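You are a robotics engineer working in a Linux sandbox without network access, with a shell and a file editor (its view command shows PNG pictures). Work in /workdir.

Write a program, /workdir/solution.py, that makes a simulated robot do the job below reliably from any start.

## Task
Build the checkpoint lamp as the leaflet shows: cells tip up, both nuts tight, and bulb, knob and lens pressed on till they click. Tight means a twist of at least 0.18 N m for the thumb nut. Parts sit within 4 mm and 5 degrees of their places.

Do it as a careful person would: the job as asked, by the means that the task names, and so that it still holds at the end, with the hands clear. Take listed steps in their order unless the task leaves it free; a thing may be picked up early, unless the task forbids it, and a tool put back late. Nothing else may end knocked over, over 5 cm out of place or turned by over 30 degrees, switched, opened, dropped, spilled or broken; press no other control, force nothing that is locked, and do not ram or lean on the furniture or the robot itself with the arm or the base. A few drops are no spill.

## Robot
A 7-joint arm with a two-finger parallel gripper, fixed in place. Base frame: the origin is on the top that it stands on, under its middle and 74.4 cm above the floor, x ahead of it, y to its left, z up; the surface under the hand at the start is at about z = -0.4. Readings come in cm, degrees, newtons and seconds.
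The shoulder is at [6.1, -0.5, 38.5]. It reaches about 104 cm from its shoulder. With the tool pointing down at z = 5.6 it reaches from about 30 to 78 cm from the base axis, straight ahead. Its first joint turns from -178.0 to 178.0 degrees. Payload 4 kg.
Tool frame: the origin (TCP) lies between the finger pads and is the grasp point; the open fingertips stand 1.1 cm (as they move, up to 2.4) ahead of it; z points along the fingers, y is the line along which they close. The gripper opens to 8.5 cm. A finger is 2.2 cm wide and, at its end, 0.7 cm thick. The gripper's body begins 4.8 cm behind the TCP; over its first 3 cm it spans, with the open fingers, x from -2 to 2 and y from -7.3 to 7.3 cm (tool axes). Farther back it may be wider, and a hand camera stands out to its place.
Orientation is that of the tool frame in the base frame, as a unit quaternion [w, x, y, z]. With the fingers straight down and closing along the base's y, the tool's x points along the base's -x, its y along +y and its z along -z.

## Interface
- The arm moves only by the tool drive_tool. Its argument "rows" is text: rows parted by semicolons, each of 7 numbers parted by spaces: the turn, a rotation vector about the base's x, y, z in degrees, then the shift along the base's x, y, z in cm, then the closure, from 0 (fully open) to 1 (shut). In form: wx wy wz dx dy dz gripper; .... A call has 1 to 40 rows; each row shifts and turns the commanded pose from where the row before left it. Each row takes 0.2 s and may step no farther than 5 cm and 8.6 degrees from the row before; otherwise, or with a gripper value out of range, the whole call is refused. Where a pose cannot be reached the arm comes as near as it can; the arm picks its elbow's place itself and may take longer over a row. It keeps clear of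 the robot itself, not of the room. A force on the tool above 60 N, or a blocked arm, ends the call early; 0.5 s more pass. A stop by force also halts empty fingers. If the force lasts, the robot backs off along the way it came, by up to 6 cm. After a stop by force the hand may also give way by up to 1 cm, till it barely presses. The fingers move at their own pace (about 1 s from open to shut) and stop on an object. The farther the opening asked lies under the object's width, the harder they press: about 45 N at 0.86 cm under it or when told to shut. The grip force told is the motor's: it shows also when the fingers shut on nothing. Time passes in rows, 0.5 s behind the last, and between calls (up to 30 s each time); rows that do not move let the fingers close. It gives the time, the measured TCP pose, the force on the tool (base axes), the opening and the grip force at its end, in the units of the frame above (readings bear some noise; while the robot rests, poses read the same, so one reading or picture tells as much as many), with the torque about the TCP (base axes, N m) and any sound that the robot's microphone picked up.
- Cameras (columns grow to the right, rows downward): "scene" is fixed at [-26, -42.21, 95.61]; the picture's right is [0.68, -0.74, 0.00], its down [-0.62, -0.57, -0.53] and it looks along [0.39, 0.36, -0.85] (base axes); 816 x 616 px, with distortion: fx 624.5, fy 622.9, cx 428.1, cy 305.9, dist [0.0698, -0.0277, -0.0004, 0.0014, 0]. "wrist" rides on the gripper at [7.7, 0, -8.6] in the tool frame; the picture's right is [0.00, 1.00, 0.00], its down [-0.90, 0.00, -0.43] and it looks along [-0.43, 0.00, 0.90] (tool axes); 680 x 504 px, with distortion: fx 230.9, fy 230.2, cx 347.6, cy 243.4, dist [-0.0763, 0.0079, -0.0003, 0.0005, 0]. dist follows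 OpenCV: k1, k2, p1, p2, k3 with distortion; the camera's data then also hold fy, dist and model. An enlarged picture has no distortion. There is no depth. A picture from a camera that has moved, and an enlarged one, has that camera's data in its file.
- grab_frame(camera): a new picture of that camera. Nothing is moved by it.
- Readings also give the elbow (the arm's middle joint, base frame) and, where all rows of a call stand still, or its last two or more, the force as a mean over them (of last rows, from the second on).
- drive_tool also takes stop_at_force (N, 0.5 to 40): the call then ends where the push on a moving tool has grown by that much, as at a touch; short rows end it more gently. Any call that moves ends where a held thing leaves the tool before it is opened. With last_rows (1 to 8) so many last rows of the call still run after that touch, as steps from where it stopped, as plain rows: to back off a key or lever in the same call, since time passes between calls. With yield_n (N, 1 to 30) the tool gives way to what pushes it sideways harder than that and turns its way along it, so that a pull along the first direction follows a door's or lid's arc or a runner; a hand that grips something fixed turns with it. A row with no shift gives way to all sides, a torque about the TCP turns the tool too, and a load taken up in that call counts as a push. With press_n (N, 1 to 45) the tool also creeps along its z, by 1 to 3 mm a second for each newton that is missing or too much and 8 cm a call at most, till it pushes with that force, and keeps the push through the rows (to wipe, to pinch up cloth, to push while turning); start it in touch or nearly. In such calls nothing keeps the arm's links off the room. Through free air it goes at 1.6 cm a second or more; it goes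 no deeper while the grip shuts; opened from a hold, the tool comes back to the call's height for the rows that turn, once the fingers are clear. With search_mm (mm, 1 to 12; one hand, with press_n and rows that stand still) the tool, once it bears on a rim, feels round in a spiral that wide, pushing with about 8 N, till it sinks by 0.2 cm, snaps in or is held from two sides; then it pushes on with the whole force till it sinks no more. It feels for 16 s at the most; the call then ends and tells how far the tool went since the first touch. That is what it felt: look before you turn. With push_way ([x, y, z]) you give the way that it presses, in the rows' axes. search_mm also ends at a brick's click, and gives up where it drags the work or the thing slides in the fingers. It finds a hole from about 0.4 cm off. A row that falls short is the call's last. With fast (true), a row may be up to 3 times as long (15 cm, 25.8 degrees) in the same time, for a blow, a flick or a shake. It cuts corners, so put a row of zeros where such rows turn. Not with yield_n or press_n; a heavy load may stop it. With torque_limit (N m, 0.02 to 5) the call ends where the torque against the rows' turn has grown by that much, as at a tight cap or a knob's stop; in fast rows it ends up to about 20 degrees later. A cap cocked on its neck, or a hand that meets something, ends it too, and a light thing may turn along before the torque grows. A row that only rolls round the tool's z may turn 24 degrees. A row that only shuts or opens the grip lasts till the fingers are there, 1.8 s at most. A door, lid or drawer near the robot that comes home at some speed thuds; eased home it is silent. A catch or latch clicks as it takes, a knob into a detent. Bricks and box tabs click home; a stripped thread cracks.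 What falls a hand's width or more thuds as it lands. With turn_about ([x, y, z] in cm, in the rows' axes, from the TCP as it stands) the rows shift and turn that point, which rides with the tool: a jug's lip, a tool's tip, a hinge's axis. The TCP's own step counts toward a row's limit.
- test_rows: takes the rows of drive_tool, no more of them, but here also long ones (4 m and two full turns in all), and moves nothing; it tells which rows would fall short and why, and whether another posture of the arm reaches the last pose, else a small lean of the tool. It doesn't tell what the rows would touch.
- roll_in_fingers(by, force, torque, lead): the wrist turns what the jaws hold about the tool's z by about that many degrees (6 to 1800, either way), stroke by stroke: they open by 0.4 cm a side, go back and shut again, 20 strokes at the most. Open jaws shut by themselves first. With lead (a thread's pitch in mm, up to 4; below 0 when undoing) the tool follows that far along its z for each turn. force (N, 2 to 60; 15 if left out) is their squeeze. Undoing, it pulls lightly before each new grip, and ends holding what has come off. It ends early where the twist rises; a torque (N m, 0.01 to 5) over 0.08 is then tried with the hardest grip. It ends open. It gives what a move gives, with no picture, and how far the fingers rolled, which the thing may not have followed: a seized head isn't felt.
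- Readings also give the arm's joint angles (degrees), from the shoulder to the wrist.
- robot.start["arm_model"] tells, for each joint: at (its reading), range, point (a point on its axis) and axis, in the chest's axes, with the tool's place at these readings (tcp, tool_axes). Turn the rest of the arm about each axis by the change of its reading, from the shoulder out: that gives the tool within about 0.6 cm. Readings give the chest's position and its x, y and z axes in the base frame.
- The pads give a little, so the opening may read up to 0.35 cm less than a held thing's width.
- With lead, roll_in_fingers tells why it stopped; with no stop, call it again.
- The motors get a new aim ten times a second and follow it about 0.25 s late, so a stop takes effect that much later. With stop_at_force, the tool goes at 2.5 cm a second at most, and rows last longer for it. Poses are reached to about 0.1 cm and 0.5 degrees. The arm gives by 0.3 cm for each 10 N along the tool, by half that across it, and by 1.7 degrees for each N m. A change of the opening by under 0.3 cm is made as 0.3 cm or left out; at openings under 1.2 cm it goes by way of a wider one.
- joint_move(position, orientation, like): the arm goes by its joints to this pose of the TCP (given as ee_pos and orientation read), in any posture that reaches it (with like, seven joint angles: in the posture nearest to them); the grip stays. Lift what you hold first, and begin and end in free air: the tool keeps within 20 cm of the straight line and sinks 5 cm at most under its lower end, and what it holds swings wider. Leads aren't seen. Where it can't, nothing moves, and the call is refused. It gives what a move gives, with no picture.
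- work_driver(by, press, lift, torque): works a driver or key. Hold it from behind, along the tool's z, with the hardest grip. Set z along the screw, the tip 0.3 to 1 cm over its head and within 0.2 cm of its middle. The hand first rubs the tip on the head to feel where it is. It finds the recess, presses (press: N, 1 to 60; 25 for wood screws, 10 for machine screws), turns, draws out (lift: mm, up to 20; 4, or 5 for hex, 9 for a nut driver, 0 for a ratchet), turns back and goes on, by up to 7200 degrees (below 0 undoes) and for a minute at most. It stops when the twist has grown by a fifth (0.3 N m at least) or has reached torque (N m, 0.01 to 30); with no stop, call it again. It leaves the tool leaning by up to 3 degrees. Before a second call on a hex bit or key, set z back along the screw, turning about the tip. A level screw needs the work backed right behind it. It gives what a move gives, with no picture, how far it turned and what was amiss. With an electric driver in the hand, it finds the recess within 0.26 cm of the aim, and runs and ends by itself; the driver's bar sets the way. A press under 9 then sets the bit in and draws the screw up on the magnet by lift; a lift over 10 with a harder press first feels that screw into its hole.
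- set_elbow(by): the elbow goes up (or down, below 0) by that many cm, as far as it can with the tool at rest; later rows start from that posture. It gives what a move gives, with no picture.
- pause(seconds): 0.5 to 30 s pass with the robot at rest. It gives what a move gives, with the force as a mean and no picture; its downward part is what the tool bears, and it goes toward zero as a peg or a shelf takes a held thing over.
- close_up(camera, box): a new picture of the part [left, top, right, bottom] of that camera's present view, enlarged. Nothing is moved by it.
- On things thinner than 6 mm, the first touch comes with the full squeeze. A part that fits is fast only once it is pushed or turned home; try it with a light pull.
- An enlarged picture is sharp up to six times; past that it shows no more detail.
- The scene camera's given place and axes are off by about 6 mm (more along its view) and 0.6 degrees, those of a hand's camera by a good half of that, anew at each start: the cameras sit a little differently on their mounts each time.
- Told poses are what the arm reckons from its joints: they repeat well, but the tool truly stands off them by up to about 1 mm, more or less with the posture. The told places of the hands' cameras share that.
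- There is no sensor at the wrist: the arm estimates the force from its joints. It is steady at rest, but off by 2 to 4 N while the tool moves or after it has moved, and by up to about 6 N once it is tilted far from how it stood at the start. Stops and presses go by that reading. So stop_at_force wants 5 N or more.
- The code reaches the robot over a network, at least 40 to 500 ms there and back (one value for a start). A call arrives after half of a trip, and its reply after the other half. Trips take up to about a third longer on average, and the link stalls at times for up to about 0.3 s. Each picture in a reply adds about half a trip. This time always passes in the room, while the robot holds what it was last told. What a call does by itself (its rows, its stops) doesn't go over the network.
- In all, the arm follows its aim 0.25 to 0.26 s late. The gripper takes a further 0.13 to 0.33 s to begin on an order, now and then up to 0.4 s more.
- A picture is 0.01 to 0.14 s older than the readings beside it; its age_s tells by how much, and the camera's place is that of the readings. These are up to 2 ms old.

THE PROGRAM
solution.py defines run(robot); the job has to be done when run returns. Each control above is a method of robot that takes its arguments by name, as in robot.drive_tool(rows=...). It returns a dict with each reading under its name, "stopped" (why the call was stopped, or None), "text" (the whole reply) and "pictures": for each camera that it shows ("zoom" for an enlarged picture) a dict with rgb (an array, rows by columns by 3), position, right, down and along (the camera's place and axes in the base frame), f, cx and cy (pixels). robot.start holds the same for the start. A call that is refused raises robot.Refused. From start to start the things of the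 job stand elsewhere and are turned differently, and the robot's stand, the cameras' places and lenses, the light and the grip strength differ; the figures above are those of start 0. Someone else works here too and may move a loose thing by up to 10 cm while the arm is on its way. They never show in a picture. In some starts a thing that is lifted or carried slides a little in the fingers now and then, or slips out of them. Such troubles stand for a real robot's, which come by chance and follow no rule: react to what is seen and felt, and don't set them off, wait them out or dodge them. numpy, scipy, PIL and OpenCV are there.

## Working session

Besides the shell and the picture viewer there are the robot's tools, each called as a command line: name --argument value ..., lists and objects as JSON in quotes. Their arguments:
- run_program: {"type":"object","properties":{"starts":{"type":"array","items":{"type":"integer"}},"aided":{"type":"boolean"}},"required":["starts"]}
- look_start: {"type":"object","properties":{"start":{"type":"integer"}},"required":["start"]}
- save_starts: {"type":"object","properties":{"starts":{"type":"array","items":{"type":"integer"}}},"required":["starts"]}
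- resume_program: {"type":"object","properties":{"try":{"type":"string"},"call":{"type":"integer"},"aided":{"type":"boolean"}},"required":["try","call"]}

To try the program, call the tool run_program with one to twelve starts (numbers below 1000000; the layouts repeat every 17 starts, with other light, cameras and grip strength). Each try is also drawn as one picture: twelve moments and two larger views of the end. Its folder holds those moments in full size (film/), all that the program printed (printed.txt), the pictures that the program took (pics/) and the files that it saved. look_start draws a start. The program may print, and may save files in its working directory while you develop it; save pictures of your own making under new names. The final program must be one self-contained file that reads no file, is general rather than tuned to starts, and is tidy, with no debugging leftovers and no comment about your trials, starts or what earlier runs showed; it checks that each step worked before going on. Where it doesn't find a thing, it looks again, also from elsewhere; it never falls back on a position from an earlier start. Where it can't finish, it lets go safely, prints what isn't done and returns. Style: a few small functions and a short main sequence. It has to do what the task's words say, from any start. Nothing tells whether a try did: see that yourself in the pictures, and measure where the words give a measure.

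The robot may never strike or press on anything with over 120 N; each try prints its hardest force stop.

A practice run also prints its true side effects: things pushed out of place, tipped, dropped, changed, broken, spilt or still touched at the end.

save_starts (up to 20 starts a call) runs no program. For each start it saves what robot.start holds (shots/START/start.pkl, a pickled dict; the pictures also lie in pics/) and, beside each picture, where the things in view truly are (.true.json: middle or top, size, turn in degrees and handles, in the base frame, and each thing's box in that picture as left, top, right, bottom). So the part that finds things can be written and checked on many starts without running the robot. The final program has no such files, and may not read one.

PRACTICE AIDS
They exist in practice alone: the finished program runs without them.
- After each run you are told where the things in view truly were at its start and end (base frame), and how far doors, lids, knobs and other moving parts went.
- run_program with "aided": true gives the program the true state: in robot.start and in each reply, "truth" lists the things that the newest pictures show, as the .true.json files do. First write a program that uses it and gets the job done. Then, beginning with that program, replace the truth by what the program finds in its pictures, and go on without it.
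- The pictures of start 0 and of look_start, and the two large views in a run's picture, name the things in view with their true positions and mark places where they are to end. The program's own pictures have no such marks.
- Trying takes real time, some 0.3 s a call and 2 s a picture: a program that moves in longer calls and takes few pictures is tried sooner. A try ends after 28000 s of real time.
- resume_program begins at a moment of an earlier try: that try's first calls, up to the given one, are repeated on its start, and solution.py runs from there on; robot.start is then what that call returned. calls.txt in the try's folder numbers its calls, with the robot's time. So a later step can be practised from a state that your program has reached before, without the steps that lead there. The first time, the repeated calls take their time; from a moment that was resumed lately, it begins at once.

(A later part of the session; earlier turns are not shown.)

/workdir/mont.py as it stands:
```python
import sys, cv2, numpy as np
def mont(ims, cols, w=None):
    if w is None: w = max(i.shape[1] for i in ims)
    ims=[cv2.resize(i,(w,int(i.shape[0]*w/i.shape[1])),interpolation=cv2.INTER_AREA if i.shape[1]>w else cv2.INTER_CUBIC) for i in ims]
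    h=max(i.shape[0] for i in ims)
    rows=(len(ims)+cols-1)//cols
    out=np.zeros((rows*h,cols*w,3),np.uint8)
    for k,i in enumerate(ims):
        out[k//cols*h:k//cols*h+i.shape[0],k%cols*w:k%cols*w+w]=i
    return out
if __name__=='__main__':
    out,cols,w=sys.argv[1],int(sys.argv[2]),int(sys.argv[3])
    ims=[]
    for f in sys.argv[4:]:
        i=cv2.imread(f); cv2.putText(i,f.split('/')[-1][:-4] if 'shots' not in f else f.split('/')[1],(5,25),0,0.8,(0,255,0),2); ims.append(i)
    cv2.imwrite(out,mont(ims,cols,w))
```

```bash
cd /workdir && cat dev/lib0.py dev/proto2.py dev/meas.py
```

```text
import numpy as np, cv2, time, pickle
from scipy.spatial.transform import Rotation as Rot
SHOULDER = np.array([6.0, 0.0, 38.5]); UPPER, FORE, HAND = 42.1, 31.4, 31.0
UP=np.array([0,0,1.])
def rot(axis, deg): return Rot.from_euler(axis, deg, degrees=True).as_matrix()
def quat(R): return np.roll(Rot.from_matrix(R).as_quat(), 1).tolist()
def down(yaw, tilt=0):
    "tool x (camera side) points to yaw; tilt>0 raises the camera side"
    return rot('z', yaw) @ rot('y', -tilt) @ np.diag([1., -1, -1])
def azim(p): return np.degrees(np.arctan2(p[1]-SHOULDER[1], p[0]-SHOULDER[0]))
def posture(p, R):
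    w = p - HAND*R[:,2] - SHOULDER
    d = np.linalg.norm(w)
    q4 = np.degrees(np.arccos(np.clip((d*d-UPPER**2-FORE**2)/(2*UPPER*FORE),-1,1)))
    q2 = np.degrees(np.arccos(w[2]/d) - np.arccos(np.clip((d*d+UPPER**2-FORE**2)/(2*UPPER*d),-1,1)))
    q1 = np.degrees(np.arctan2(w[1], w[0]))
    a,b,c = Rot.from_matrix((rot('z',q1)@rot('y',q2+q4)).T @ R @ rot('z',180)).as_euler('ZYZ',degrees=True)
    return np.array([q1,q2,0,q4,-a,b,-c])
class Arm:
    def __init__(s, robot):
        s.r=robot; s.grip=0.0; s.truth={}; s.n=0; s.take(robot.start)
    def take(s, r):
        s.last=r
        if 'ee_pos' in r:
            s.p=np.array(r['ee_pos'],float); s.R=Rot.from_quat(np.roll(r['orientation'],-1)).as_matrix()
        return r
    def show(s, tag=''):
        r=s.last; print(tag, 't',r['clock'],'p',r['ee_pos'],'F',r['contact_force'],'T',r['ft_torque'],'w',r['gripper_width'],r['gripper_force'],'q',r['joint angles'],r['stopped'])
    def move(s, p=None, R=None, grip=None, step=3.0, **kw):
        p = s.p if p is None else np.array(p,float); R = s.R if R is None else R
        if grip is not None: s.grip=grip
        w=Rot.from_matrix(R@s.R.T).as_rotvec(degrees=True); d=p-s.p
        n=int(min(40,max(1,np.ceil(np.linalg.norm(d)/step),np.ceil(np.linalg.norm(w)/8))))
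        row=' '.join(f'{v:.4f}' for v in [*w/n,*d/n,s.grip])
        return s.take(s.r.drive_tool(rows=';'.join([row]*n),**kw))
    def jump(s,p,R):
        p=np.array(p,float)
        return s.take(s.r.joint_move(position=p.tolist(),orientation=quat(R),like=posture(p,R).tolist()))
    def camera(s):
        return s.p+s.R@[7.7,0,-8.6], s.R@np.array([[0,1,0],[-.9022,0,-.4313],[-.4313,0,.9022]]).T
    def zoom(s, c, rad):
        o,Rc=s.camera(); v=Rc.T@(np.array(c)-o)
        xy=v[:2]/v[2]; r2=xy@xy; xy=xy*(1-.0763*r2+.0079*r2*r2)
        u=xy*230.5+[347.6,243.4]; h=rad*230.5/v[2]
        return s.r.close_up(camera='wrist',box=[int(max(0,u[0]-h*1.35)),int(max(0,u[1]-h)),int(min(680,u[0]+h*1.35)),int(min(504,u[1]+h))])
    def find(s,name):
        t=s.r.grab_frame(camera='wrist')['truth']
        return [x for x in t if x['name']==name]
    def tell(s,tag):
        r=s.last; std=('clock','ee_pos','orientation','contact_f','ft_t','gripper_','joint','elbow','chest')
        tilt=Rot.from_matrix(s.R@np.diag([1,-1,-1.])).as_euler('ZYX',degrees=True).round(1).tolist()
        LOG.write(f"{tag} t{r['clock']} p{r['ee_pos']} {tilt} F{r['contact_force']} Tz{r['ft_torque'][2]} w{r['gripper_width']} g{r['gripper_force']} | "+' / '.join(l for l in r['text'].split('\n') if not l.startswith(std))+'\n'); LOG.flush()
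    def still(s,n=1,**kw): return s.take(s.r.drive_tool(rows=';'.join([f'0 0 0 0 0 0 {s.grip}']*n),**kw))
    def width(s,w): s.grip=float(np.clip(1-w/8.53,0,1)); return s.still()
LOG=open('log.txt','w')
def tip(w): return -3.3+np.sqrt(32.5-(w/2-.6)**2)
B=np.array([34.08,10.06,4.591]); RB=rot('z',81.6)
def put(a,rel,seat,above,yaw,tilt=0,force=10,search=None):
    R=down(yaw,tilt); p=seat-R@rel
    a.jump(p+[0,0,above+4],R)
    for h in (1.5,.9,.5,.3): a.move(p+[0,0,above+h],R)
    a.tell(f'over {(a.p-p).round(2)}'); a.r.close_up(camera='wrist',box=[250,190,450,340])
    a.move(a.p-[0,0,above+.8],stop_at_force=6,step=.1 if above<3 else .2); a.tell(f'touch {(a.p-p).round(2)}')
    if force:
        a.still(10,press_n=force,push_way=[0,0,-1]); a.tell(f'press {(a.p-p).round(2)}'); a.r.close_up(camera='wrist',box=[250,190,450,340])
    return p
def nuts(a):
    for xy,x in (((24.9,29.9),8),((38.5,28.8),-8)):
        rel=pick(a,xy,2.6,.3,50); put(a,rel,lamp(x,0,5.1),0,20,force=0 if x>0 else 6)
        for k in range(3):
            a.take(a.r.roll_in_fingers(by=1800,force=15,torque=.28,lead=1.0 if x>0 else 2.0)); a.tell('roll'); a.r.close_up(camera='wrist',box=[280,220,420,325])
            if a.last['stopped']: break
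        leave(a,2.6)
def ring(a):
    global B,RB
    B=np.array([33.995,10.204,4.591]); RB=rot('z',81.38)
    rel=pick(a,(4,47),5.4,.15,60); put(a,rel,lamp(0,0,3.3),2.4*s,20,force=0); leave(a,5.4)
def bulb(a):
    R=down(132,45); c=np.array([26.9,-13.1,z0+1.1*s]); ax=-rot('z',132)[:,0]
    p=c+ax*1.3*s+R@[-.25,0,-1.75]
    a.jump(p+[0,0,16],R); a.width(4); a.move(p+[0,0,1]); a.move(p,stop_at_force=6); a.tell('down'); a.width(0); a.tell('grip')
    rel=a.R.T@(c-ax*2.7*s-a.p); rel[1]=0
    a.move(p+[0,0,20])
    put(a,rel,lamp(0,0,3.3+2.4-1.2),1.2*s,-60,-45,force=25); a.r.grab_frame(camera='scene'); leave(a,2.2)
def lens(a):
    rel=pick(a,(40.4,-9),2.7,8.1*s+.2,-90); put(a,rel,lamp(0,0,3.3),6*s,-70,force=30); leave(a,2.7)
FLIP=np.diag([1.,-1,-1])
def coords(p,R):
    az=azim(p); L=rot('z',-az)@R@FLIP
    sw=Rot.align_vectors([L[:,2]],[UP])[0]; T=sw.as_matrix().T@L
    return np.r_[az,np.hypot(*(p-SHOULDER)[:2]),p[2],sw.as_rotvec(degrees=True)[:2],np.degrees(np.arctan2(T[1,0],T[0,0]))]
def pose(c):
    return SHOULDER*[1,1,0]+rot('z',c[0])@[c[1],0,c[2]], rot('z',c[0])@Rot.from_rotvec([c[3],c[4],0],degrees=True).as_matrix()@rot('z',c[5])@FLIP
def jump(a,p,R):
    c0,c1=coords(a.p,a.R),coords(np.array(p,float),R)
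    for n in range(1,120):
        ps=[pose(c) for c in np.linspace(c0,c1,n+1)]
        rows=np.array([np.r_[Rot.from_matrix(y[1]@x[1].T).as_rotvec(degrees=True),y[0]-x[0],a.grip] for x,y in zip(ps,ps[1:])])
        if np.linalg.norm(rows[:,:3],axis=1).max()<8.5 and np.linalg.norm(rows[:,3:6],axis=1).max()<4: break
    t=a.last['clock']
    for k in range(0,n,40): a.take(a.r.drive_tool(rows=';'.join(' '.join(f'{v:.4f}' for v in r) for r in rows[k:k+40])))
    a.tell(f"jump n{n} dt{a.last['clock']-t:.1f} err{(a.p-p).round(2)} q{a.last['joint angles']} like{posture(np.array(p,float),R).round()}")
Arm.jump=jump
import json, cv2, numpy as np
from scipy.optimize import least_squares
from scipy.spatial.transform import Rotation as Rot
class V:
    def __init__(s,f):
        j=json.load(open(f+'.json')); s.bgr=cv2.imread(f+'.png'); s.im=cv2.GaussianBlur(np.log(s.bgr[...,::-1].astype(np.float32)+20),(0,0),0.8)
        s.R=Rot.from_matrix(np.array([j['right'],j['down'],j['along']]).T).as_matrix(); s.o=np.array(j['position']); s.f=j['f']; s.c=np.array([j['cx'],j['cy']])
    def proj(s,P,m):
        q=((P-s.o)@s.R-m[:3])@Rot.from_rotvec(m[3:6]).as_matrix()
        u=q[:,:2]/q[:,2:]; return (u*(1+m[6]+m[9]*(u*u).sum(1)[:,None])*[1,1+m[10]]+m[7:9])*s.f+s.c
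A=np.linspace(0,2*np.pi,96,endpoint=False)
def lathe(*prof,at=(0,0)): return np.vstack([np.c_[at[0]+r*np.cos(A),at[1]+r*np.sin(A),np.full(len(A),h)] for r,h in prof])
def box(a,b,*hs): return np.array([[i*a,j*b,h] for i in(-1,1) for j in(-1,1) for h in hs])
def place(ps,x,y,z,yaw,tilt=0,roll=0):
    R=Rot.from_euler('ZYX',[yaw,tilt,roll],degrees=True).as_matrix(); return [p@R.T+[x,y,z] for p in ps]
def fit(views,shape,par,free,m,freem=[],reaches=(25,14,8,5,3,3),out=None,fingers=True):
    m=np.array(m,float)
    for reach in reaches:
        obs=[]
        for v in views:
            fm=np.zeros(v.im.shape[:2],np.uint8)
            Rt=v.R@np.array([[0,1,0],[-.9022,0,-.4313],[-.4313,0,.9022]]); pt=v.o-Rt@[7.7,0,-8.6]
            for sg in(-1,1):
                if fingers: cv2.fillConvexPoly(fm,cv2.convexHull(v.proj((box(1.4,1.3,-4,1.4)+[0,sg*5.2,0])@Rt.T+pt,m).astype(np.int32)),1)
            for k,p in enumerate(shape(**par)):
                u=v.proj(p,m); h=cv2.convexHull(u.astype(np.float32),returnPoints=False)[:,0]; h=np.r_[h,h[0]]
                L=np.r_[0,np.cumsum(np.linalg.norm(np.diff(u[h],axis=0),axis=1))]; t=np.arange(.5,L[-1],5.)
                if not 0<len(t)<3000: continue
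                i=np.searchsorted(L,t)-1; w=((t-L[i])/(L[i+1]-L[i]))[:,None]; a,b=h[i],h[i+1]
                d=u[b]-u[a]; n=np.c_[d[:,1],-d[:,0]]/np.linalg.norm(d,axis=1)[:,None]
                c=v.proj(p[a]*(1-w)+p[b]*w,m); s=np.arange(-reach-2,reach+2.1,.5)
                g=(c[:,None]+n[:,None]*s[:,None]).astype(np.float32)
                pr=cv2.remap(v.im,g,None,cv2.INTER_CUBIC); e=np.linalg.norm(pr[:,2:]-pr[:,:-2],axis=2)
                ok=cv2.remap(fm,g,None,cv2.INTER_NEAREST,borderValue=1).max(1)==0
                j=np.argmax((e*np.exp(-.5*(s[1:-1]/reach)**2))[:,2:-2],1)+2; r=np.arange(len(j))
                e0,e1,e2=e[r,j-2],e[r,j],e[r,j+2]
                off=s[j+1]+np.clip(.5*(e0-e2)/(e0-2*e1+e2-1e-9),-1,1); ok&=e1>.03
                if ok.any(): obs.append((v,k,a[ok],b[ok],w[ok],n[ok],(c+n*off[:,None])[ok]))
        def res(x):
            q=dict(par,**dict(zip(free,x))); mm=m.copy(); mm[freem]=x[len(free):]; ps=shape(**q)
            return np.concatenate([((v.proj(ps[k][a]*(1-w)+ps[k][b]*w,mm)-t)*n).sum(1) for v,k,a,b,w,n,t in obs]+[mm[:3]/.3,mm[3:6]/.006])
        r=least_squares(res,np.r_[[par[k] for k in free],m[freem]],loss='cauchy',f_scale=max(.5,reach/6),x_scale='jac')
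        par=dict(par,**dict(zip(free,r.x))); m[freem]=r.x[len(free):]
    print(' '.join(f'{k}={par[k]:.3f}' for k in free),m.round(4).tolist() if len(freem) else '','med',np.median(abs(r.fun)).round(2),'inl',(abs(r.fun)<1).mean().round(2))
    ims=[]
    for v in views:
        im=v.bgr.copy()
        for p in shape(**par): cv2.polylines(im,[(cv2.convexHull(v.proj(p,m).astype(np.float32))*16).astype(np.int32)],True,(0,255,0),1,cv2.LINE_AA,4)
        ims.append(im)
    return par,m,ims
```

```bash
cd /workdir && for i in 0 1 2 3 4 5 6 7 8 9 10 11; do mkdir -p data/sv$i; cp -r runs/011_start$i/pics/* runs/011_start$i/truth.json data/sv$i/; done; ls data/sv1; cat data/sv1/*001*.json | head -50; python3 -c "
import json
t=json.load(open('data/sv1/truth.json'))
for x in t['all']: print(x)
"; ls shots; du -sh data shots runs; df -h . | tail -1; cat dev/proto.py | head -60
```

```text
000_scene.json
000_scene.png
000_wrist.json
000_wrist.png
005_zoom.json
005_zoom.png
006_zoom.json
006_zoom.png
008_zoom.json
008_zoom.png
009_zoom.json
009_zoom.png
010_wrist.json
010_wrist.png
012_zoom.json
012_zoom.png
013_zoom.json
013_zoom.png
016_zoom.json
016_zoom.png
017_zoom.json
017_zoom.png
019_zoom.json
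019_zoom.png
020_zoom.json
020_zoom.png
023_zoom.json
023_zoom.png
024_zoom.json
024_zoom.png
truth.json
{'name': 'lamp base', 'centre': [35.7, 0.7, 4.3], 'size': [22.3, 14.0, 9.3], 'yaw': 76.0, 'tilt': 0, 'foot_top_z': [-0.3, 9.0]}
{'name': 'lamp cell', 'centre': [43.6, -16.9, 2.5], 'size': [3.1, 3.1, 5.6], 'yaw': -148.0, 'tilt': 0, 'foot_top_z': [-0.3, 5.3]}
{'name': 'lamp cell', 'centre': [27.2, -20.4, 2.5], 'size': [3.1, 3.1, 5.6], 'yaw': -128.0, 'tilt': 0, 'foot_top_z': [-0.3, 5.3]}
{'name': 'lamp cell', 'centre': [37.9, -16.0, 2.5], 'size': [3.1, 3.1, 5.6], 'yaw': -156.0, 'tilt': 0, 'foot_top_z': [-0.3, 5.3]}
{'name': 'lamp cell', 'centre': [48.1, -26.7, 2.5], 'size': [3.1, 3.1, 5.6], 'yaw': 176.0, 'tilt': 0, 'foot_top_z': [-0.3, 5.3]}
{'name': 'lamp cover', 'centre': [39.4, 37.3, 2.4], 'size': [19.5, 11.2, 5.4], 'yaw': 164.0, 'tilt': 0, 'foot_top_z': [-0.3, 5.1]}
{'name': 'reflector ring', 'centre': [12.2, 44.4, 0.5], 'size': [5.2, 5.2, 1.7], 'yaw': 137.0, 'tilt': 0, 'foot_top_z': [-0.3, 1.4]}
{'name': 'thumb nut', 'centre': [14.4, 12.7, 0.4], 'size': [2.5, 2.5, 1.5], 'yaw': 160.0, 'tilt': 0, 'foot_top_z': [-0.3, 1.2]}
{'name': 'thumb nut', 'centre': [20.6, 14.3, 0.4], 'size': [2.5, 2.5, 1.5], 'yaw': -8.0, 'tilt': 0, 'foot_top_z': [-0.3, 1.2]}
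{'name': 'plug-in bulb', 'centre': [29.9, -29.0, 0.7], 'size': [2.0, 2.0, 5.0], 'yaw': -10.0, 'tilt': 90, 'foot_top_z': [-0.3, 1.7]}
{'name': 'amber lens', 'centre': [14.8, -27.6, 4.3], 'size': [8.1, 8.1, 9.3], 'yaw': 7.0, 'tilt': 0, 'foot_top_z': [-0.3, 9.0]}
{'name': 'switch knob', 'centre': [32.2, 16.9, 0.5], 'size': [1.5, 1.5, 1.6], 'yaw': 16.0, 'tilt': 0, 'foot_top_z': [-0.3, 1.3]}
{'name': 'leaflet', 'centre': [57.9, 6.7, 12.5], 'size': [40.7, 18.7, 25.7], 'yaw': -89.0, 'tilt': 0, 'foot_top_z': [-0.3, 25.4]}
{'name': 'lamp base', 'centre': [35.7, 0.7, 4.3], 'size': [22.3, 14.0, 9.3], 'yaw': 76.0, 'tilt': 0, 'foot_top_z': [-0.3, 9.0]}
{'name': 'lamp cell', 'centre': [43.6, -16.9, 2.5], 'size': [3.1, 3.1, 5.6], 'yaw': -148.0, 'tilt': 0, 'foot_top_z': [-0.3, 5.3]}
{'name': 'lamp cell', 'centre': [27.2, -20.4, 2.5], 'size': [3.1, 3.1, 5.6], 'yaw': -128.0, 'tilt': 0, 'foot_top_z': [-0.3, 5.3]}
{'name': 'lamp cell', 'centre': [37.9, -16.0, 2.5], 'size': [3.1, 3.1, 5.6], 'yaw': -156.0, 'tilt': 0, 'foot_top_z': [-0.3, 5.3]}
{'name': 'lamp cell', 'centre': [48.1, -26.7, 2.5], 'size': [3.1, 3.1, 5.6], 'yaw': 176.0, 'tilt': 0, 'foot_top_z': [-0.3, 5.3]}
{'name': 'lamp cover', 'centre': [39.4, 37.3, 2.4], 'size': [19.5, 11.2, 5.4], 'yaw': 164.0, 'tilt': 0, 'foot_top_z': [-0.3, 5.1]}
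{'name': 'reflector ring', 'centre': [12.2, 44.4, 0.5], 'size': [5.2, 5.2, 1.7], 'yaw': 137.0, 'tilt': 0, 'foot_top_z': [-0.3, 1.4]}
{'name': 'thumb nut', 'centre': [14.4, 12.7, 0.4], 'size': [2.5, 2.5, 1.5], 'yaw': 160.0, 'tilt': 0, 'foot_top_z': [-0.3, 1.2]}
{'name': 'thumb nut', 'centre': [20.6, 14.3, 0.4], 'size': [2.5, 2.5, 1.5], 'yaw': -8.0, 'tilt': 0, 'foot_top_z': [-0.3, 1.2]}
{'name': 'plug-in bulb', 'centre': [29.9, -29.0, 0.7], 'size': [2.0, 2.0, 5.0], 'yaw': -10.0, 'tilt': 90, 'foot_top_z': [-0.3, 1.7]}
{'name': 'amber lens', 'centre': [14.8, -27.6, 4.3], 'size': [8.1, 8.1, 9.3], 'yaw': 7.0, 'tilt': 0, 'foot_top_z': [-0.3, 9.0]}
{'name': 'switch knob', 'centre': [32.2, 16.9, 0.5], 'size': [1.5, 1.5, 1.6], 'yaw': 16.0, 'tilt': 0, 'foot_top_z': [-0.3, 1.3]}
{'name': 'leaflet', 'centre': [57.9, 6.7, 12.5], 'size': [40.7, 18.7, 25.7], 'yaw': -89.0, 'tilt': 0, 'foot_top_z': [-0.3, 25.4]}
0
1
10
1003
11
12
13
14
15
16
17
18
19
2
20
2013
21
22
23
3
30
31
34
37
4
47
5
50014
54
6
7
71
777777
8
9
162M	data
125M	shots
264M	runs
/dev/vda        252G  2.0G   80G   3% /
s=.973; z0=-.18; B=np.array([34.341,10.192,4.591]); RB=rot('z',81.578)
def lamp(x,y,z): return B+RB@np.array([x,y,z])*s
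def pick(a,xy,w,low,yaw,tilt=0,gap=1.6):
    R=down(yaw,tilt); foot=np.array([*xy,z0]); t=np.radians(abs(tilt))
    p=foot+[0,0,low+tip(w)*np.cos(t)+1.0*np.sin(t)]
    a.jump(p+[0,0,15],R); a.width(w+gap); a.move(p+[0,0,1]); a.move(p); a.tell('down'); a.width(0); a.tell('grip')
    rel=a.R.T@(foot-a.p); rel[1]=0
    a.move(p+[0,0,15]); a.still(3); a.tell('lift'); a.r.close_up(camera='wrist',box=[250,190,450,340]); return rel
def put(a,rel,seat,above,yaw,tilt=0,force=10,search=3):
    R=down(yaw,tilt); p=seat-R@rel
    a.jump(p+[0,0,above+4],R); a.move(p+[0,0,above+.4],R); a.move(p+[0,0,above+.3],R); a.tell('over'); a.r.close_up(camera='wrist',box=[250,190,450,340])
    a.move(p-[0,0,.5],R,stop_at_force=6,step=.2); a.tell(f'touch {a.p[2]-p[2]:.2f}')
    if force:
        a.still(3,press_n=force,search_mm=3,push_way=[0,0,-1]); a.tell(f'press {a.p[2]-p[2]:.2f}')
    return p
def leave(a,w):
    a.width(w+.8); a.tell('open'); a.move(a.p+[0,0,8]); a.r.close_up(camera='wrist',box=[200,110,500,330])
def cells(a):
    for xy,h,tilt,yaw in (((27.4,-20.3),(2.8,2.7),0,-40),((37.6,-39),(-2.8,2.7),0,-40),((52.3,-29.8),(2.8,-2.7),0,-100),((11.5,-17.8),(-2.8,-2.7),-15,-73)):
        rel=pick(a,xy,3.2,3.6,yaw,tilt); put(a,rel,lamp(*h,-3.5),3.5*s,10,tilt); leave(a,3.2)
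def cover(a):
    rel=pick(a,(29.6,49),2.9,3.3*s+.3,93-90); put(a,rel,lamp(0,0,0),2.2*s,81.578-90); leave(a,2.9)
def nuts(a):
    for xy,x in (((24.9,29.9),8),((38.5,28.8),-8)):
        rel=pick(a,xy,2.6,.3,50); put(a,rel,lamp(x,0,4.7),.4*s,20,force=0)
        for k in range(3):
            a.take(a.r.roll_in_fingers(by=1800,force=15,torque=.28,lead=1.0)); a.tell('roll')
            if a.last['stopped']: break
        leave(a,2.6)
def ring(a):
    rel=pick(a,(4,47),5.4,.15,60); put(a,rel,lamp(0,0,3.3),2.4*s,20,force=0); leave(a,5.4)
def bulb(a):
    R=down(132,45); c=np.array([26.9,-13.1,z0+1.1*s]); ax=-rot('z',132)[:,0]
    p=c+ax*1.3*s+R@[-.25,0,-1.75]
    a.jump(p+[0,0,16],R); a.width(4); a.move(p+[0,0,1]); a.move(p,stop_at_force=6); a.tell('down'); a.width(0); a.tell('grip'); a.r.close_up(camera='wrist',box=[250,190,450,340])
    rel=a.R.T@(c-ax*2.7*s-a.p); rel[1]=0
    a.move(p+[0,0,20]); a.r.close_up(camera='wrist',box=[250,190,450,340])
    put(a,rel,lamp(0,0,3.3+2.4-1.2),1.2*s,-80,-45,force=25); a.r.grab_frame(camera='scene'); leave(a,2.2)
def knob(a):
    rel=pick(a,(16.3,31.6),1.6,.5,60); put(a,rel,lamp(5.5,-4.25,3.4),1.1*s,44,force=25); leave(a,1.6)
def lens(a):
    rel=pick(a,(40.4,-9),2.7,8.1*s+.2,-90); put(a,rel,lamp(0,0,3.3),5*s,-70,force=30); leave(a,2.7)cat: 'data/sv1/*001*.json': No such file or directory
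```

run_program --starts '[12,13,14,15,16,17,20,25,30,34,40,43]' --aided true

```text
start 12: the program ran to its end; ended at 19 s after 21 calls; force stops 0; side effects: none; picture: runs/012_start12/film.png
truly, at the start (base frame, cm): lamp base middle [32.4, -14.7, 4.7], turned -96.0 degrees; lamp cell middle [18.9, -37.2, 2.8], turned -162.0 degrees; lamp cell middle [36.6, -48.5, 2.8], turned -148.0 degrees; lamp cell middle [15.1, -26.6, 2.8], turned 157.0 degrees; lamp cell middle [17.5, -20.6, 2.8], turned -11.0 degrees; lamp cover middle [43.0, 20.1, 2.7], turned -22.0 degrees; reflector ring middle [15.9, 25.5, 0.7], turned -36.0 degrees; thumb nut middle [17.3, -13.9, 0.6], turned 91.0 degrees; thumb nut middle [35.1, 6.5, 0.6], turned 164.0 degrees; plug-in bulb middle [2.4, -27.0, 0.9], turned 123.0 degrees; amber lens middle [27.9, -40.7, 4.7], turned -13.0 degrees; switch knob middle [24.7, 21.0, 0.7], turned 0.0 degrees; bulb block middle [17.5, -49.3, 0.9], turned -102.0 degrees
truly, at the end (base frame, cm): lamp base middle [32.4, -14.7, 4.7], turned -96.0 degrees; lamp cell middle [18.9, -37.2, 2.8], turned -162.0 degrees; lamp cell middle [36.6, -48.5, 2.8], turned -148.0 degrees; lamp cell middle [15.1, -26.6, 2.8], turned 157.0 degrees; lamp cell middle [17.5, -20.6, 2.8], turned -11.0 degrees; lamp cover middle [43.0, 20.1, 2.7], turned -22.0 degrees; reflector ring middle [15.9, 25.5, 0.7], turned -36.0 degrees; thumb nut middle [17.3, -13.9, 0.6], turned 91.0 degrees; thumb nut middle [35.1, 6.5, 0.6], turned 164.0 degrees; plug-in bulb middle [2.4, -27.0, 0.9], turned 123.0 degrees; amber lens middle [27.9, -40.7, 4.7], turned -13.0 degrees; switch knob middle [24.7, 21.0, 0.7], turned 0.0 degrees; bulb block middle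 [17.5, -49.3, 0.9], turned -102.0 degrees; leaflet middle [53.1, -19.8, 14.2], turned -103.0 degrees

start 13: the program ran to its end; ended at 19 s after 21 calls; force stops 0; side effects: none; picture: runs/012_start13/film.png
truly, at the start (base frame, cm): lamp base middle [25.5, 12.6, 4.8], turned -95.0 degrees; lamp cell middle [28.8, -10.5, 2.9], turned 164.0 degrees; lamp cell middle [10.4, -25.4, 2.9], turned 81.0 degrees; lamp cell middle [16.7, -31.0, 2.9], turned -29.0 degrees; lamp cell middle [23.8, -4.9, 2.9], turned 18.0 degrees; lamp cover middle [33.8, 37.2, 2.8], turned -89.0 degrees; reflector ring middle [16.0, 42.3, 0.8], turned -14.0 degrees; thumb nut middle [22.1, 30.9, 0.7], turned -119.0 degrees; thumb nut middle [6.8, 32.4, 0.7], turned -60.0 degrees; plug-in bulb middle [38.6, -27.3, 1.0], turned 110.0 degrees; amber lens middle [37.8, -10.1, 4.8], turned 164.0 degrees; switch knob middle [49.6, 33.3, 0.7], turned 117.0 degrees; leaflet middle [54.8, 6.8, 12.3], turned -90.0 degrees
truly, at the end (base frame, cm): lamp base middle [25.5, 12.6, 4.8], turned -95.0 degrees; lamp cell middle [28.8, -10.5, 2.9], turned 164.0 degrees; lamp cell middle [10.4, -25.4, 2.9], turned 81.0 degrees; lamp cell middle [16.7, -31.0, 2.9], turned -29.0 degrees; lamp cell middle [23.8, -4.9, 2.9], turned 18.0 degrees; lamp cover middle [33.8, 37.2, 2.8], turned -89.0 degrees; reflector ring middle [16.0, 42.3, 0.8], turned -14.0 degrees; thumb nut middle [22.1, 30.9, 0.7], turned -119.0 degrees; thumb nut middle [6.8, 32.4, 0.7], turned -60.0 degrees; plug-in bulb middle [38.6, -27.3, 1.0], turned 110.0 degrees; amber lens middle [37.8, -10.1, 4.8], turned 164.0 degrees; switch knob middle [49.6, 33.3, 0.7], turned 117.0 degrees; leaflet middle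 [54.8, 6.8, 12.3], turned -90.0 degrees

start 14: the program ran to its end; ended at 25 s after 21 calls; force stops 0; side effects: none; picture: runs/012_start14/film.png
truly, at the start (base frame, cm): lamp base middle [16.7, -23.1, 4.3], turned 52.0 degrees; lamp cell middle [-7.2, -44.9, 2.4], turned 160.0 degrees; lamp cell middle [-4.9, -24.9, 2.4], turned -68.0 degrees; lamp cell middle [8.7, -60.9, 2.4], turned -104.0 degrees; lamp cell middle [-12.0, -41.8, 2.4], turned 114.0 degrees; lamp cover middle [39.9, -12.3, 2.3], turned -38.0 degrees; reflector ring middle [33.3, 12.9, 0.4], turned -114.0 degrees; thumb nut middle [26.0, -31.1, 0.3], turned -5.0 degrees; thumb nut middle [45.2, 1.3, 0.3], turned 91.0 degrees; plug-in bulb middle [9.2, -69.6, 0.6], turned -73.0 degrees; amber lens middle [3.7, -39.0, 4.3], turned -34.0 degrees; switch knob middle [5.3, -18.2, 0.3], turned -4.0 degrees; leaflet middle [35.2, -46.0, 12.9], turned -130.0 degrees
truly, at the end (base frame, cm): lamp base middle [16.7, -23.1, 4.3], turned 52.0 degrees; lamp cell middle [-7.2, -44.9, 2.4], turned 160.0 degrees; lamp cell middle [-4.9, -24.9, 2.4], turned -68.0 degrees; lamp cell middle [8.7, -60.9, 2.4], turned -104.0 degrees; lamp cell middle [-12.0, -41.8, 2.4], turned 114.0 degrees; lamp cover middle [39.9, -12.3, 2.3], turned -38.0 degrees; reflector ring middle [33.3, 12.9, 0.4], turned -114.0 degrees; thumb nut middle [26.0, -31.1, 0.3], turned -5.0 degrees; thumb nut middle [45.2, 1.3, 0.3], turned 91.0 degrees; plug-in bulb middle [9.2, -69.6, 0.6], turned -73.0 degrees; amber lens middle [3.7, -39.0, 4.3], turned -34.0 degrees; switch knob middle [5.3, -18.2, 0.3], turned -4.0 degrees; leaflet middle [35.2, -46.0, 12.9], turned -130.0 degrees; bulb block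 middle [-9.7, -53.2, 0.6], turned -130.0 degrees

start 15: the program ran to its end; ended at 27 s after 21 calls; force stops 0; side effects: none; picture: runs/012_start15/film.png
truly, at the start (base frame, cm): lamp base middle [40.0, 27.7, 4.4], turned 10.0 degrees; lamp cell middle [63.8, 52.4, 2.5], turned 140.0 degrees; lamp cell middle [74.2, 40.4, 2.5], turned 70.0 degrees; lamp cell middle [63.7, 42.1, 2.5], turned 124.0 degrees; lamp cell middle [50.3, 42.4, 2.5], turned -52.0 degrees; lamp cover middle [12.2, 36.1, 2.4], turned 5.0 degrees; reflector ring middle [16.2, 21.9, 0.5], turned 165.0 degrees; thumb nut middle [37.4, 10.3, 0.4], turned 165.0 degrees; thumb nut middle [-4.1, 29.7, 0.4], turned 117.0 degrees; plug-in bulb middle [58.1, 29.5, 0.7], turned 59.0 degrees; amber lens middle [62.7, 18.5, 4.4], turned -24.0 degrees; switch knob middle [43.3, 43.2, 0.5], turned 59.0 degrees
truly, at the end (base frame, cm): lamp base middle [40.0, 27.7, 4.4], turned 10.0 degrees; lamp cell middle [63.8, 52.4, 2.5], turned 140.0 degrees; lamp cell middle [74.2, 40.4, 2.5], turned 70.0 degrees; lamp cell middle [63.7, 42.1, 2.5], turned 124.0 degrees; lamp cell middle [50.3, 42.4, 2.5], turned -52.0 degrees; lamp cover middle [12.2, 36.1, 2.4], turned 5.0 degrees; reflector ring middle [16.2, 21.9, 0.5], turned 165.0 degrees; thumb nut middle [37.4, 10.3, 0.4], turned 165.0 degrees; thumb nut middle [-4.1, 29.7, 0.4], turned 117.0 degrees; plug-in bulb middle [58.1, 29.5, 0.7], turned 59.0 degrees; amber lens middle [62.7, 18.5, 4.4], turned -24.0 degrees; switch knob middle [43.3, 43.2, 0.5], turned 59.0 degrees; bulb block middle [75.7, 33.3, 0.7], turned 5.0 degrees

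start 16: the program ran to its end; ended at 23 s after 21 calls; force stops 0; side effects: none; picture: runs/012_start16/film.png
truly, at the start (base frame, cm): lamp base middle [31.2, -0.9, 3.8], turned -81.0 degrees; lamp cell middle [25.3, -28.3, 1.9], turned 8.0 degrees; lamp cell middle [49.6, -30.6, 1.9], turned 171.0 degrees; lamp cell middle [31.4, -46.7, 1.9], turned 2.0 degrees; lamp cover middle [39.5, 25.6, 1.8], turned -93.0 degrees; reflector ring middle [16.8, 29.3, -0.1], turned -68.0 degrees; thumb nut middle [28.8, 18.9, -0.2], turned -17.0 degrees; thumb nut middle [28.2, 26.7, -0.2], turned -12.0 degrees; plug-in bulb middle [18.3, -22.4, 0.1], turned -39.0 degrees; amber lens middle [36.6, -25.3, 3.8], turned 77.0 degrees; switch knob middle [44.6, -7.1, -0.1], turned 144.0 degrees; bulb block middle [28.1, -38.9, 0.1], turned -93.0 degrees; leaflet middle [58.7, -4.3, 11.8], turned -93.0 degrees
truly, at the end (base frame, cm): lamp base middle [31.2, -0.9, 3.8], turned -81.0 degrees; lamp cell middle [14.9, -32.9, 1.9], turned 162.0 degrees; lamp cell middle [25.3, -28.3, 1.9], turned 8.0 degrees; lamp cell middle [49.6, -30.6, 1.9], turned 171.0 degrees; lamp cell middle [31.4, -46.7, 1.9], turned 2.0 degrees; lamp cover middle [39.5, 25.6, 1.8], turned -93.0 degrees; reflector ring middle [16.8, 29.3, -0.1], turned -68.0 degrees; thumb nut middle [28.8, 18.9, -0.2], turned -17.0 degrees; thumb nut middle [28.2, 26.7, -0.2], turned -12.0 degrees; plug-in bulb middle [18.3, -22.4, 0.1], turned -39.0 degrees; amber lens middle [36.6, -25.3, 3.8], turned 77.0 degrees; switch knob middle [44.6, -7.1, -0.1], turned 144.0 degrees; bulb block middle [28.1, -38.9, 0.1], turned -93.0 degrees; leaflet middle [58.7, -4.3, 11.8], turned -93.0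 degrees

start 17: the program ran to its end; ended at 21 s after 21 calls; force stops 0; side effects: none; picture: runs/012_start17/film.png
truly, at the start (base frame, cm): lamp base middle [27.7, -8.7, 4.3], turned -108.0 degrees; lamp cell middle [14.2, -32.8, 2.4], turned -26.0 degrees; lamp cell middle [33.2, -48.2, 2.4], turned -16.0 degrees; lamp cell middle [32.6, -26.6, 2.4], turned 71.0 degrees; lamp cell middle [19.9, -23.8, 2.4], turned -54.0 degrees; lamp cover middle [39.9, 19.9, 2.3], turned -133.0 degrees; reflector ring middle [20.6, 35.7, 0.5], turned 48.0 degrees; thumb nut middle [14.2, 12.0, 0.4], turned -17.0 degrees; thumb nut middle [18.9, 20.2, 0.4], turned 76.0 degrees; plug-in bulb middle [1.6, -27.9, 0.6], turned 34.0 degrees; amber lens middle [23.9, -34.7, 4.3], turned 117.0 degrees; switch knob middle [41.6, 2.4, 0.4], turned -164.0 degrees; bulb block middle [19.9, -45.3, 0.6], turned -98.0 degrees; leaflet middle [51.9, -17.6, 12.4], turned -97.0 degrees
truly, at the end (base frame, cm): lamp base middle [27.7, -8.7, 4.3], turned -108.0 degrees; lamp cell middle [14.2, -32.8, 2.4], turned -26.0 degrees; lamp cell middle [33.2, -48.2, 2.4], turned -16.0 degrees; lamp cell middle [32.6, -26.6, 2.4], turned 71.0 degrees; lamp cell middle [19.9, -23.8, 2.4], turned -54.0 degrees; lamp cover middle [39.9, 19.9, 2.3], turned -133.0 degrees; reflector ring middle [20.6, 35.7, 0.5], turned 48.0 degrees; thumb nut middle [14.2, 12.0, 0.4], turned -17.0 degrees; thumb nut middle [18.9, 20.2, 0.4], turned 76.0 degrees; plug-in bulb middle [1.6, -27.9, 0.6], turned 34.0 degrees; amber lens middle [23.9, -34.7, 4.3], turned 117.0 degrees; switch knob middle [41.6, 2.4, 0.4], turned -164.0 degrees; bulb block middle [19.9, -45.3, 0.6], turned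 -98.0 degrees; leaflet middle [51.9, -17.6, 12.4], turned -97.0 degrees

start 20: the program ran to its end; ended at 23 s after 21 calls; force stops 0; side effects: none; picture: runs/012_start20/film.png
truly, at the start (base frame, cm): lamp base middle [35.7, 35.0, 4.4], turned 94.0 degrees; lamp cell middle [21.6, 0.3, 2.5], turned -160.0 degrees; lamp cell middle [22.6, 9.0, 2.5], turned -100.0 degrees; lamp cell middle [39.3, 11.8, 2.5], turned 90.0 degrees; lamp cell middle [21.4, 17.1, 2.5], turned -147.0 degrees; lamp cover middle [41.7, 72.5, 2.4], turned 114.0 degrees; reflector ring middle [16.6, 65.0, 0.5], turned 166.0 degrees; thumb nut middle [14.4, 42.8, 0.4], turned -53.0 degrees; thumb nut middle [36.5, 51.4, 0.4], turned 12.0 degrees; plug-in bulb middle [28.3, 18.1, 0.7], turned 20.0 degrees; amber lens middle [49.7, 0.8, 4.4], turned 75.0 degrees; switch knob middle [19.5, 40.4, 0.4], turned -49.0 degrees; leaflet middle [57.1, 34.1, 13.5], turned -88.0 degrees
truly, at the end (base frame, cm): lamp base middle [35.7, 35.0, 4.4], turned 94.0 degrees; lamp cell middle [21.6, 0.3, 2.5], turned -160.0 degrees; lamp cell middle [22.6, 9.0, 2.5], turned -100.0 degrees; lamp cell middle [39.3, 11.8, 2.5], turned 90.0 degrees; lamp cell middle [21.4, 17.1, 2.5], turned -147.0 degrees; lamp cover middle [41.7, 72.5, 2.4], turned 114.0 degrees; reflector ring middle [16.6, 65.0, 0.5], turned 166.0 degrees; thumb nut middle [14.4, 42.8, 0.4], turned -53.0 degrees; thumb nut middle [36.5, 51.4, 0.4], turned 12.0 degrees; plug-in bulb middle [28.3, 18.1, 0.7], turned 20.0 degrees; amber lens middle [49.7, 0.8, 4.4], turned 75.0 degrees; switch knob middle [19.5, 40.4, 0.4], turned -49.0 degrees; leaflet middle [57.1, 34.1, 13.5], turned -88.0 degrees

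start 25: the program ran to its end; ended at 23 s after 21 calls; force stops 0; side effects: none; picture: runs/012_start25/film.png
truly, at the start (base frame, cm): lamp base middle [28.6, -10.1, 4.5], turned -89.0 degrees; lamp cell middle [16.1, -17.4, 2.6], turned 0.0 degrees; lamp cell middle [44.0, -14.3, 2.6], turned 14.0 degrees; lamp cell middle [19.0, -33.6, 2.6], turned 177.0 degrees; lamp cell middle [17.8, -41.6, 2.6], turned 66.0 degrees; lamp cover middle [39.3, 18.5, 2.5], turned -93.0 degrees; reflector ring middle [18.0, 21.2, 0.6], turned -58.0 degrees; thumb nut middle [40.4, -1.8, 0.5], turned 94.0 degrees; thumb nut middle [20.0, 29.1, 0.5], turned -35.0 degrees; plug-in bulb middle [23.5, -50.6, 0.8], turned 96.0 degrees; amber lens middle [30.2, -33.5, 4.5], turned 20.0 degrees; switch knob middle [19.8, 6.6, 0.6], turned 22.0 degrees; leaflet middle [57.3, -10.5, 12.5], turned -91.0 degrees; bulb block middle [29.2, -46.6, 2.6], turned -91.0 degrees
truly, at the end (base frame, cm): lamp base middle [28.6, -10.1, 4.5], turned -89.0 degrees; lamp cell middle [16.1, -17.4, 2.6], turned 0.0 degrees; lamp cell middle [44.0, -14.3, 2.6], turned 14.0 degrees; lamp cell middle [19.0, -33.6, 2.6], turned 177.0 degrees; lamp cell middle [17.8, -41.6, 2.6], turned 66.0 degrees; lamp cover middle [39.3, 18.5, 2.5], turned -93.0 degrees; reflector ring middle [18.0, 21.2, 0.6], turned -58.0 degrees; thumb nut middle [40.4, -1.8, 0.5], turned 94.0 degrees; thumb nut middle [20.0, 29.1, 0.5], turned -35.0 degrees; plug-in bulb middle [23.5, -50.6, 0.8], turned 96.0 degrees; amber lens middle [30.2, -33.5, 4.5], turned 20.0 degrees; switch knob middle [19.8, 6.6, 0.6], turned 22.0 degrees; bulb block middle [29.2, -46.6, 2.6], turned -91.0 degrees;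 leaflet middle [57.3, -10.5, 12.5], turned -91.0 degrees

start 30: the program ran to its end; ended at 21 s after 21 calls; force stops 0; side effects: none; picture: runs/012_start30/film.png
truly, at the start (base frame, cm): lamp base middle [25.5, 12.6, 4.8], turned -95.0 degrees; lamp cell middle [28.8, -10.5, 2.9], turned 164.0 degrees; lamp cell middle [16.7, -31.0, 2.9], turned -29.0 degrees; lamp cell middle [23.8, -4.9, 2.9], turned 18.0 degrees; lamp cover middle [33.8, 37.2, 2.8], turned -89.0 degrees; reflector ring middle [16.0, 42.3, 0.8], turned -14.0 degrees; thumb nut middle [22.1, 31.0, 0.7], turned -119.0 degrees; thumb nut middle [6.8, 32.4, 0.7], turned -60.0 degrees; plug-in bulb middle [38.6, -27.3, 1.0], turned 110.0 degrees; amber lens middle [37.8, -10.1, 4.8], turned 164.0 degrees; switch knob middle [49.6, 33.3, 0.7], turned 117.0 degrees; leaflet middle [54.8, 6.8, 12.3], turned -90.0 degrees
truly, at the end (base frame, cm): lamp base middle [25.5, 12.6, 4.8], turned -95.0 degrees; lamp cell middle [28.8, -10.5, 2.9], turned 164.0 degrees; lamp cell middle [10.4, -25.4, 2.9], turned 81.0 degrees; lamp cell middle [16.7, -31.0, 2.9], turned -29.0 degrees; lamp cell middle [23.8, -4.9, 2.9], turned 18.0 degrees; lamp cover middle [33.8, 37.2, 2.8], turned -89.0 degrees; reflector ring middle [16.0, 42.3, 0.8], turned -14.0 degrees; thumb nut middle [22.1, 31.0, 0.7], turned -119.0 degrees; thumb nut middle [6.8, 32.4, 0.7], turned -60.0 degrees; plug-in bulb middle [38.6, -27.3, 1.0], turned 110.0 degrees; amber lens middle [37.8, -10.1, 4.8], turned 164.0 degrees; switch knob middle [49.6, 33.3, 0.7], turned 117.0 degrees; leaflet middle [54.8, 6.8, 12.3], turned -90.0 degrees; bulb block middle [27.0, -25.9, 1.0], turned -89.0 degrees

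start 34: the program ran to its end; ended at 23 s after 21 calls; force stops 0; side effects: none; picture: runs/012_start34/film.png
truly, at the start (base frame, cm): lamp base middle [27.7, -8.7, 4.3], turned -108.0 degrees; lamp cell middle [14.2, -32.8, 2.4], turned -26.0 degrees; lamp cell middle [33.2, -48.2, 2.4], turned -16.0 degrees; lamp cell middle [32.6, -26.6, 2.4], turned 71.0 degrees; lamp cell middle [19.9, -23.8, 2.4], turned -54.0 degrees; lamp cover middle [39.9, 19.9, 2.3], turned -133.0 degrees; reflector ring middle [20.6, 35.7, 0.5], turned 48.0 degrees; thumb nut middle [14.2, 12.0, 0.4], turned -17.0 degrees; thumb nut middle [18.9, 20.2, 0.4], turned 76.0 degrees; plug-in bulb middle [1.6, -27.9, 0.6], turned 34.0 degrees; amber lens middle [23.9, -34.7, 4.3], turned 117.0 degrees; switch knob middle [41.6, 2.4, 0.4], turned -164.0 degrees; battery pack middle [42.3, 43.1, 3.8], turned -98.0 degrees; battery pack middle [37.1, 43.8, 3.8], turned -98.0 degrees; stub aerial middle [25.0, 42.8, 3.9], turned -98.0 degrees; leaflet middle [51.9, -17.6, 12.4], turned -97.0 degrees
truly, at the end (base frame, cm): lamp base middle [27.7, -8.7, 4.3], turned -108.0 degrees; lamp cell middle [14.2, -32.8, 2.4], turned -26.0 degrees; lamp cell middle [33.2, -48.2, 2.4], turned -16.0 degrees; lamp cell middle [32.6, -26.6, 2.4], turned 71.0 degrees; lamp cell middle [19.9, -23.8, 2.4], turned -54.0 degrees; lamp cover middle [39.9, 19.9, 2.3], turned -133.0 degrees; reflector ring middle [20.6, 35.7, 0.5], turned 48.0 degrees; thumb nut middle [14.2, 12.0, 0.4], turned -17.0 degrees; thumb nut middle [18.9, 20.2, 0.4], turned 76.0 degrees; plug-in bulb middle [1.6, -27.9, 0.6], turned 34.0 degrees; amber lens middle [23.9, -34.7, 4.3], turned 117.0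 degrees; switch knob middle [41.6, 2.4, 0.4], turned -164.0 degrees; battery pack middle [37.1, 43.8, 3.8], turned -98.0 degrees; stub aerial middle [25.0, 42.8, 3.9], turned -98.0 degrees; battery pack middle [42.3, 43.1, 3.8], turned -98.0 degrees

start 40: the program ran to its end; ended at 21 s after 21 calls; force stops 0; side effects: none; picture: runs/012_start40/film.png
truly, at the start (base frame, cm): lamp base middle [35.2, 31.2, 3.9], turned 107.0 degrees; lamp cell middle [52.3, 7.4, 2.0], turned 112.0 degrees; lamp cell middle [15.7, 20.4, 2.0], turned 84.0 degrees; lamp cell middle [13.5, 27.1, 2.0], turned 14.0 degrees; lamp cell middle [21.0, 7.4, 2.0], turned 84.0 degrees; lamp cover middle [43.7, 71.0, 1.9], turned 138.0 degrees; reflector ring middle [14.1, 70.1, 0.0], turned -51.0 degrees; thumb nut middle [17.4, 44.2, -0.1], turned -69.0 degrees; thumb nut middle [21.9, 57.5, -0.1], turned -130.0 degrees; plug-in bulb middle [45.3, -12.2, 0.2], turned 80.0 degrees; amber lens middle [42.1, 4.6, 3.9], turned 163.0 degrees; switch knob middle [24.5, 51.0, 0.0], turned 31.0 degrees; leaflet middle [57.6, 35.6, 13.3], turned -90.0 degrees; bulb block middle [31.0, -2.0, 0.2], turned -87.0 degrees
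truly, at the end (base frame, cm): lamp base middle [35.2, 31.2, 3.9], turned 107.0 degrees; lamp cell middle [52.3, 7.4, 2.0], turned 112.0 degrees; lamp cell middle [15.7, 20.4, 2.0], turned 84.0 degrees; lamp cell middle [13.5, 27.1, 2.0], turned 14.0 degrees; lamp cell middle [21.0, 7.4, 2.0], turned 84.0 degrees; lamp cover middle [43.7, 71.0, 1.9], turned 138.0 degrees; reflector ring middle [14.1, 70.1, 0.0], turned -51.0 degrees; thumb nut middle [17.4, 44.2, -0.1], turned -69.0 degrees; thumb nut middle [21.9, 57.5, -0.1], turned -130.0 degrees; plug-in bulb middle [45.3, -12.2, 0.2], turned 80.0 degrees; amber lens middle [42.1, 4.6, 3.9], turned 163.0 degrees; switch knob middle [24.5, 51.0, 0.0], turned 31.0 degrees; leaflet middle [57.6, 35.6, 13.3], turned -90.0 degrees

start 43: the program ran to its end; ended at 31 s after 21 calls; force stops 0; side effects: none; picture: runs/012_start43/film.png
truly, at the start (base frame, cm): lamp base middle [31.2, 4.7, 4.3], turned -104.0 degrees; lamp cell middle [41.8, -28.3, 2.3], turned 53.0 degrees; lamp cell middle [22.1, -38.4, 2.3], turned 99.0 degrees; lamp cell middle [37.3, -19.6, 2.3], turned -20.0 degrees; lamp cover middle [45.8, 26.7, 2.2], turned -103.0 degrees; reflector ring middle [25.6, 40.6, 0.3], turned 168.0 degrees; thumb nut middle [42.8, 5.7, 0.2], turned 14.0 degrees; thumb nut middle [25.0, 28.4, 0.2], turned 78.0 degrees; plug-in bulb middle [35.3, -26.1, 0.5], turned 125.0 degrees; amber lens middle [17.7, -14.6, 4.3], turned -127.0 degrees; switch knob middle [16.8, 20.4, 0.2], turned 122.0 degrees; leaflet middle [58.1, -2.7, 13.0], turned -105.0 degrees
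truly, at the end (base frame, cm): lamp base middle [31.2, 4.7, 4.3], turned -104.0 degrees; lamp cell middle [41.8, -28.3, 2.3], turned 53.0 degrees; lamp cell middle [-1.5, -16.7, 2.3], turned 61.0 degrees; lamp cell middle [22.1, -38.4, 2.3], turned 99.0 degrees; lamp cell middle [37.3, -19.6, 2.3], turned -20.0 degrees; lamp cover middle [45.8, 26.7, 2.2], turned -103.0 degrees; reflector ring middle [25.6, 40.6, 0.3], turned 168.0 degrees; thumb nut middle [42.8, 5.7, 0.2], turned 14.0 degrees; thumb nut middle [25.0, 28.4, 0.2], turned 78.0 degrees; plug-in bulb middle [35.3, -26.1, 0.5], turned 125.0 degrees; amber lens middle [17.7, -14.6, 4.3], turned -127.0 degrees; switch knob middle [16.8, 20.4, 0.2], turned 122.0 degrees; bulb block middle [21.4, -30.0, 2.3], turned -104.0 degrees
```

```bash
cd /workdir && for d in runs/012_start*; do i=${d#runs/012_start}; mkdir -p data/sv$i; cp -r $d/pics/* $d/truth.json data/sv$i/; done; ls data; python3 mont.py m.png 4 500 data/sv1/*zoom.png
```

```text
cal1
cal11
geo0
p11
p11b
p11c
sv0
sv1
sv10
sv11
sv12
sv13
sv14
sv15
sv16
sv17
sv2
sv20
sv25
sv3
sv30
sv34
sv4
sv40
sv43
sv5
sv6
sv7
sv8
sv9
```

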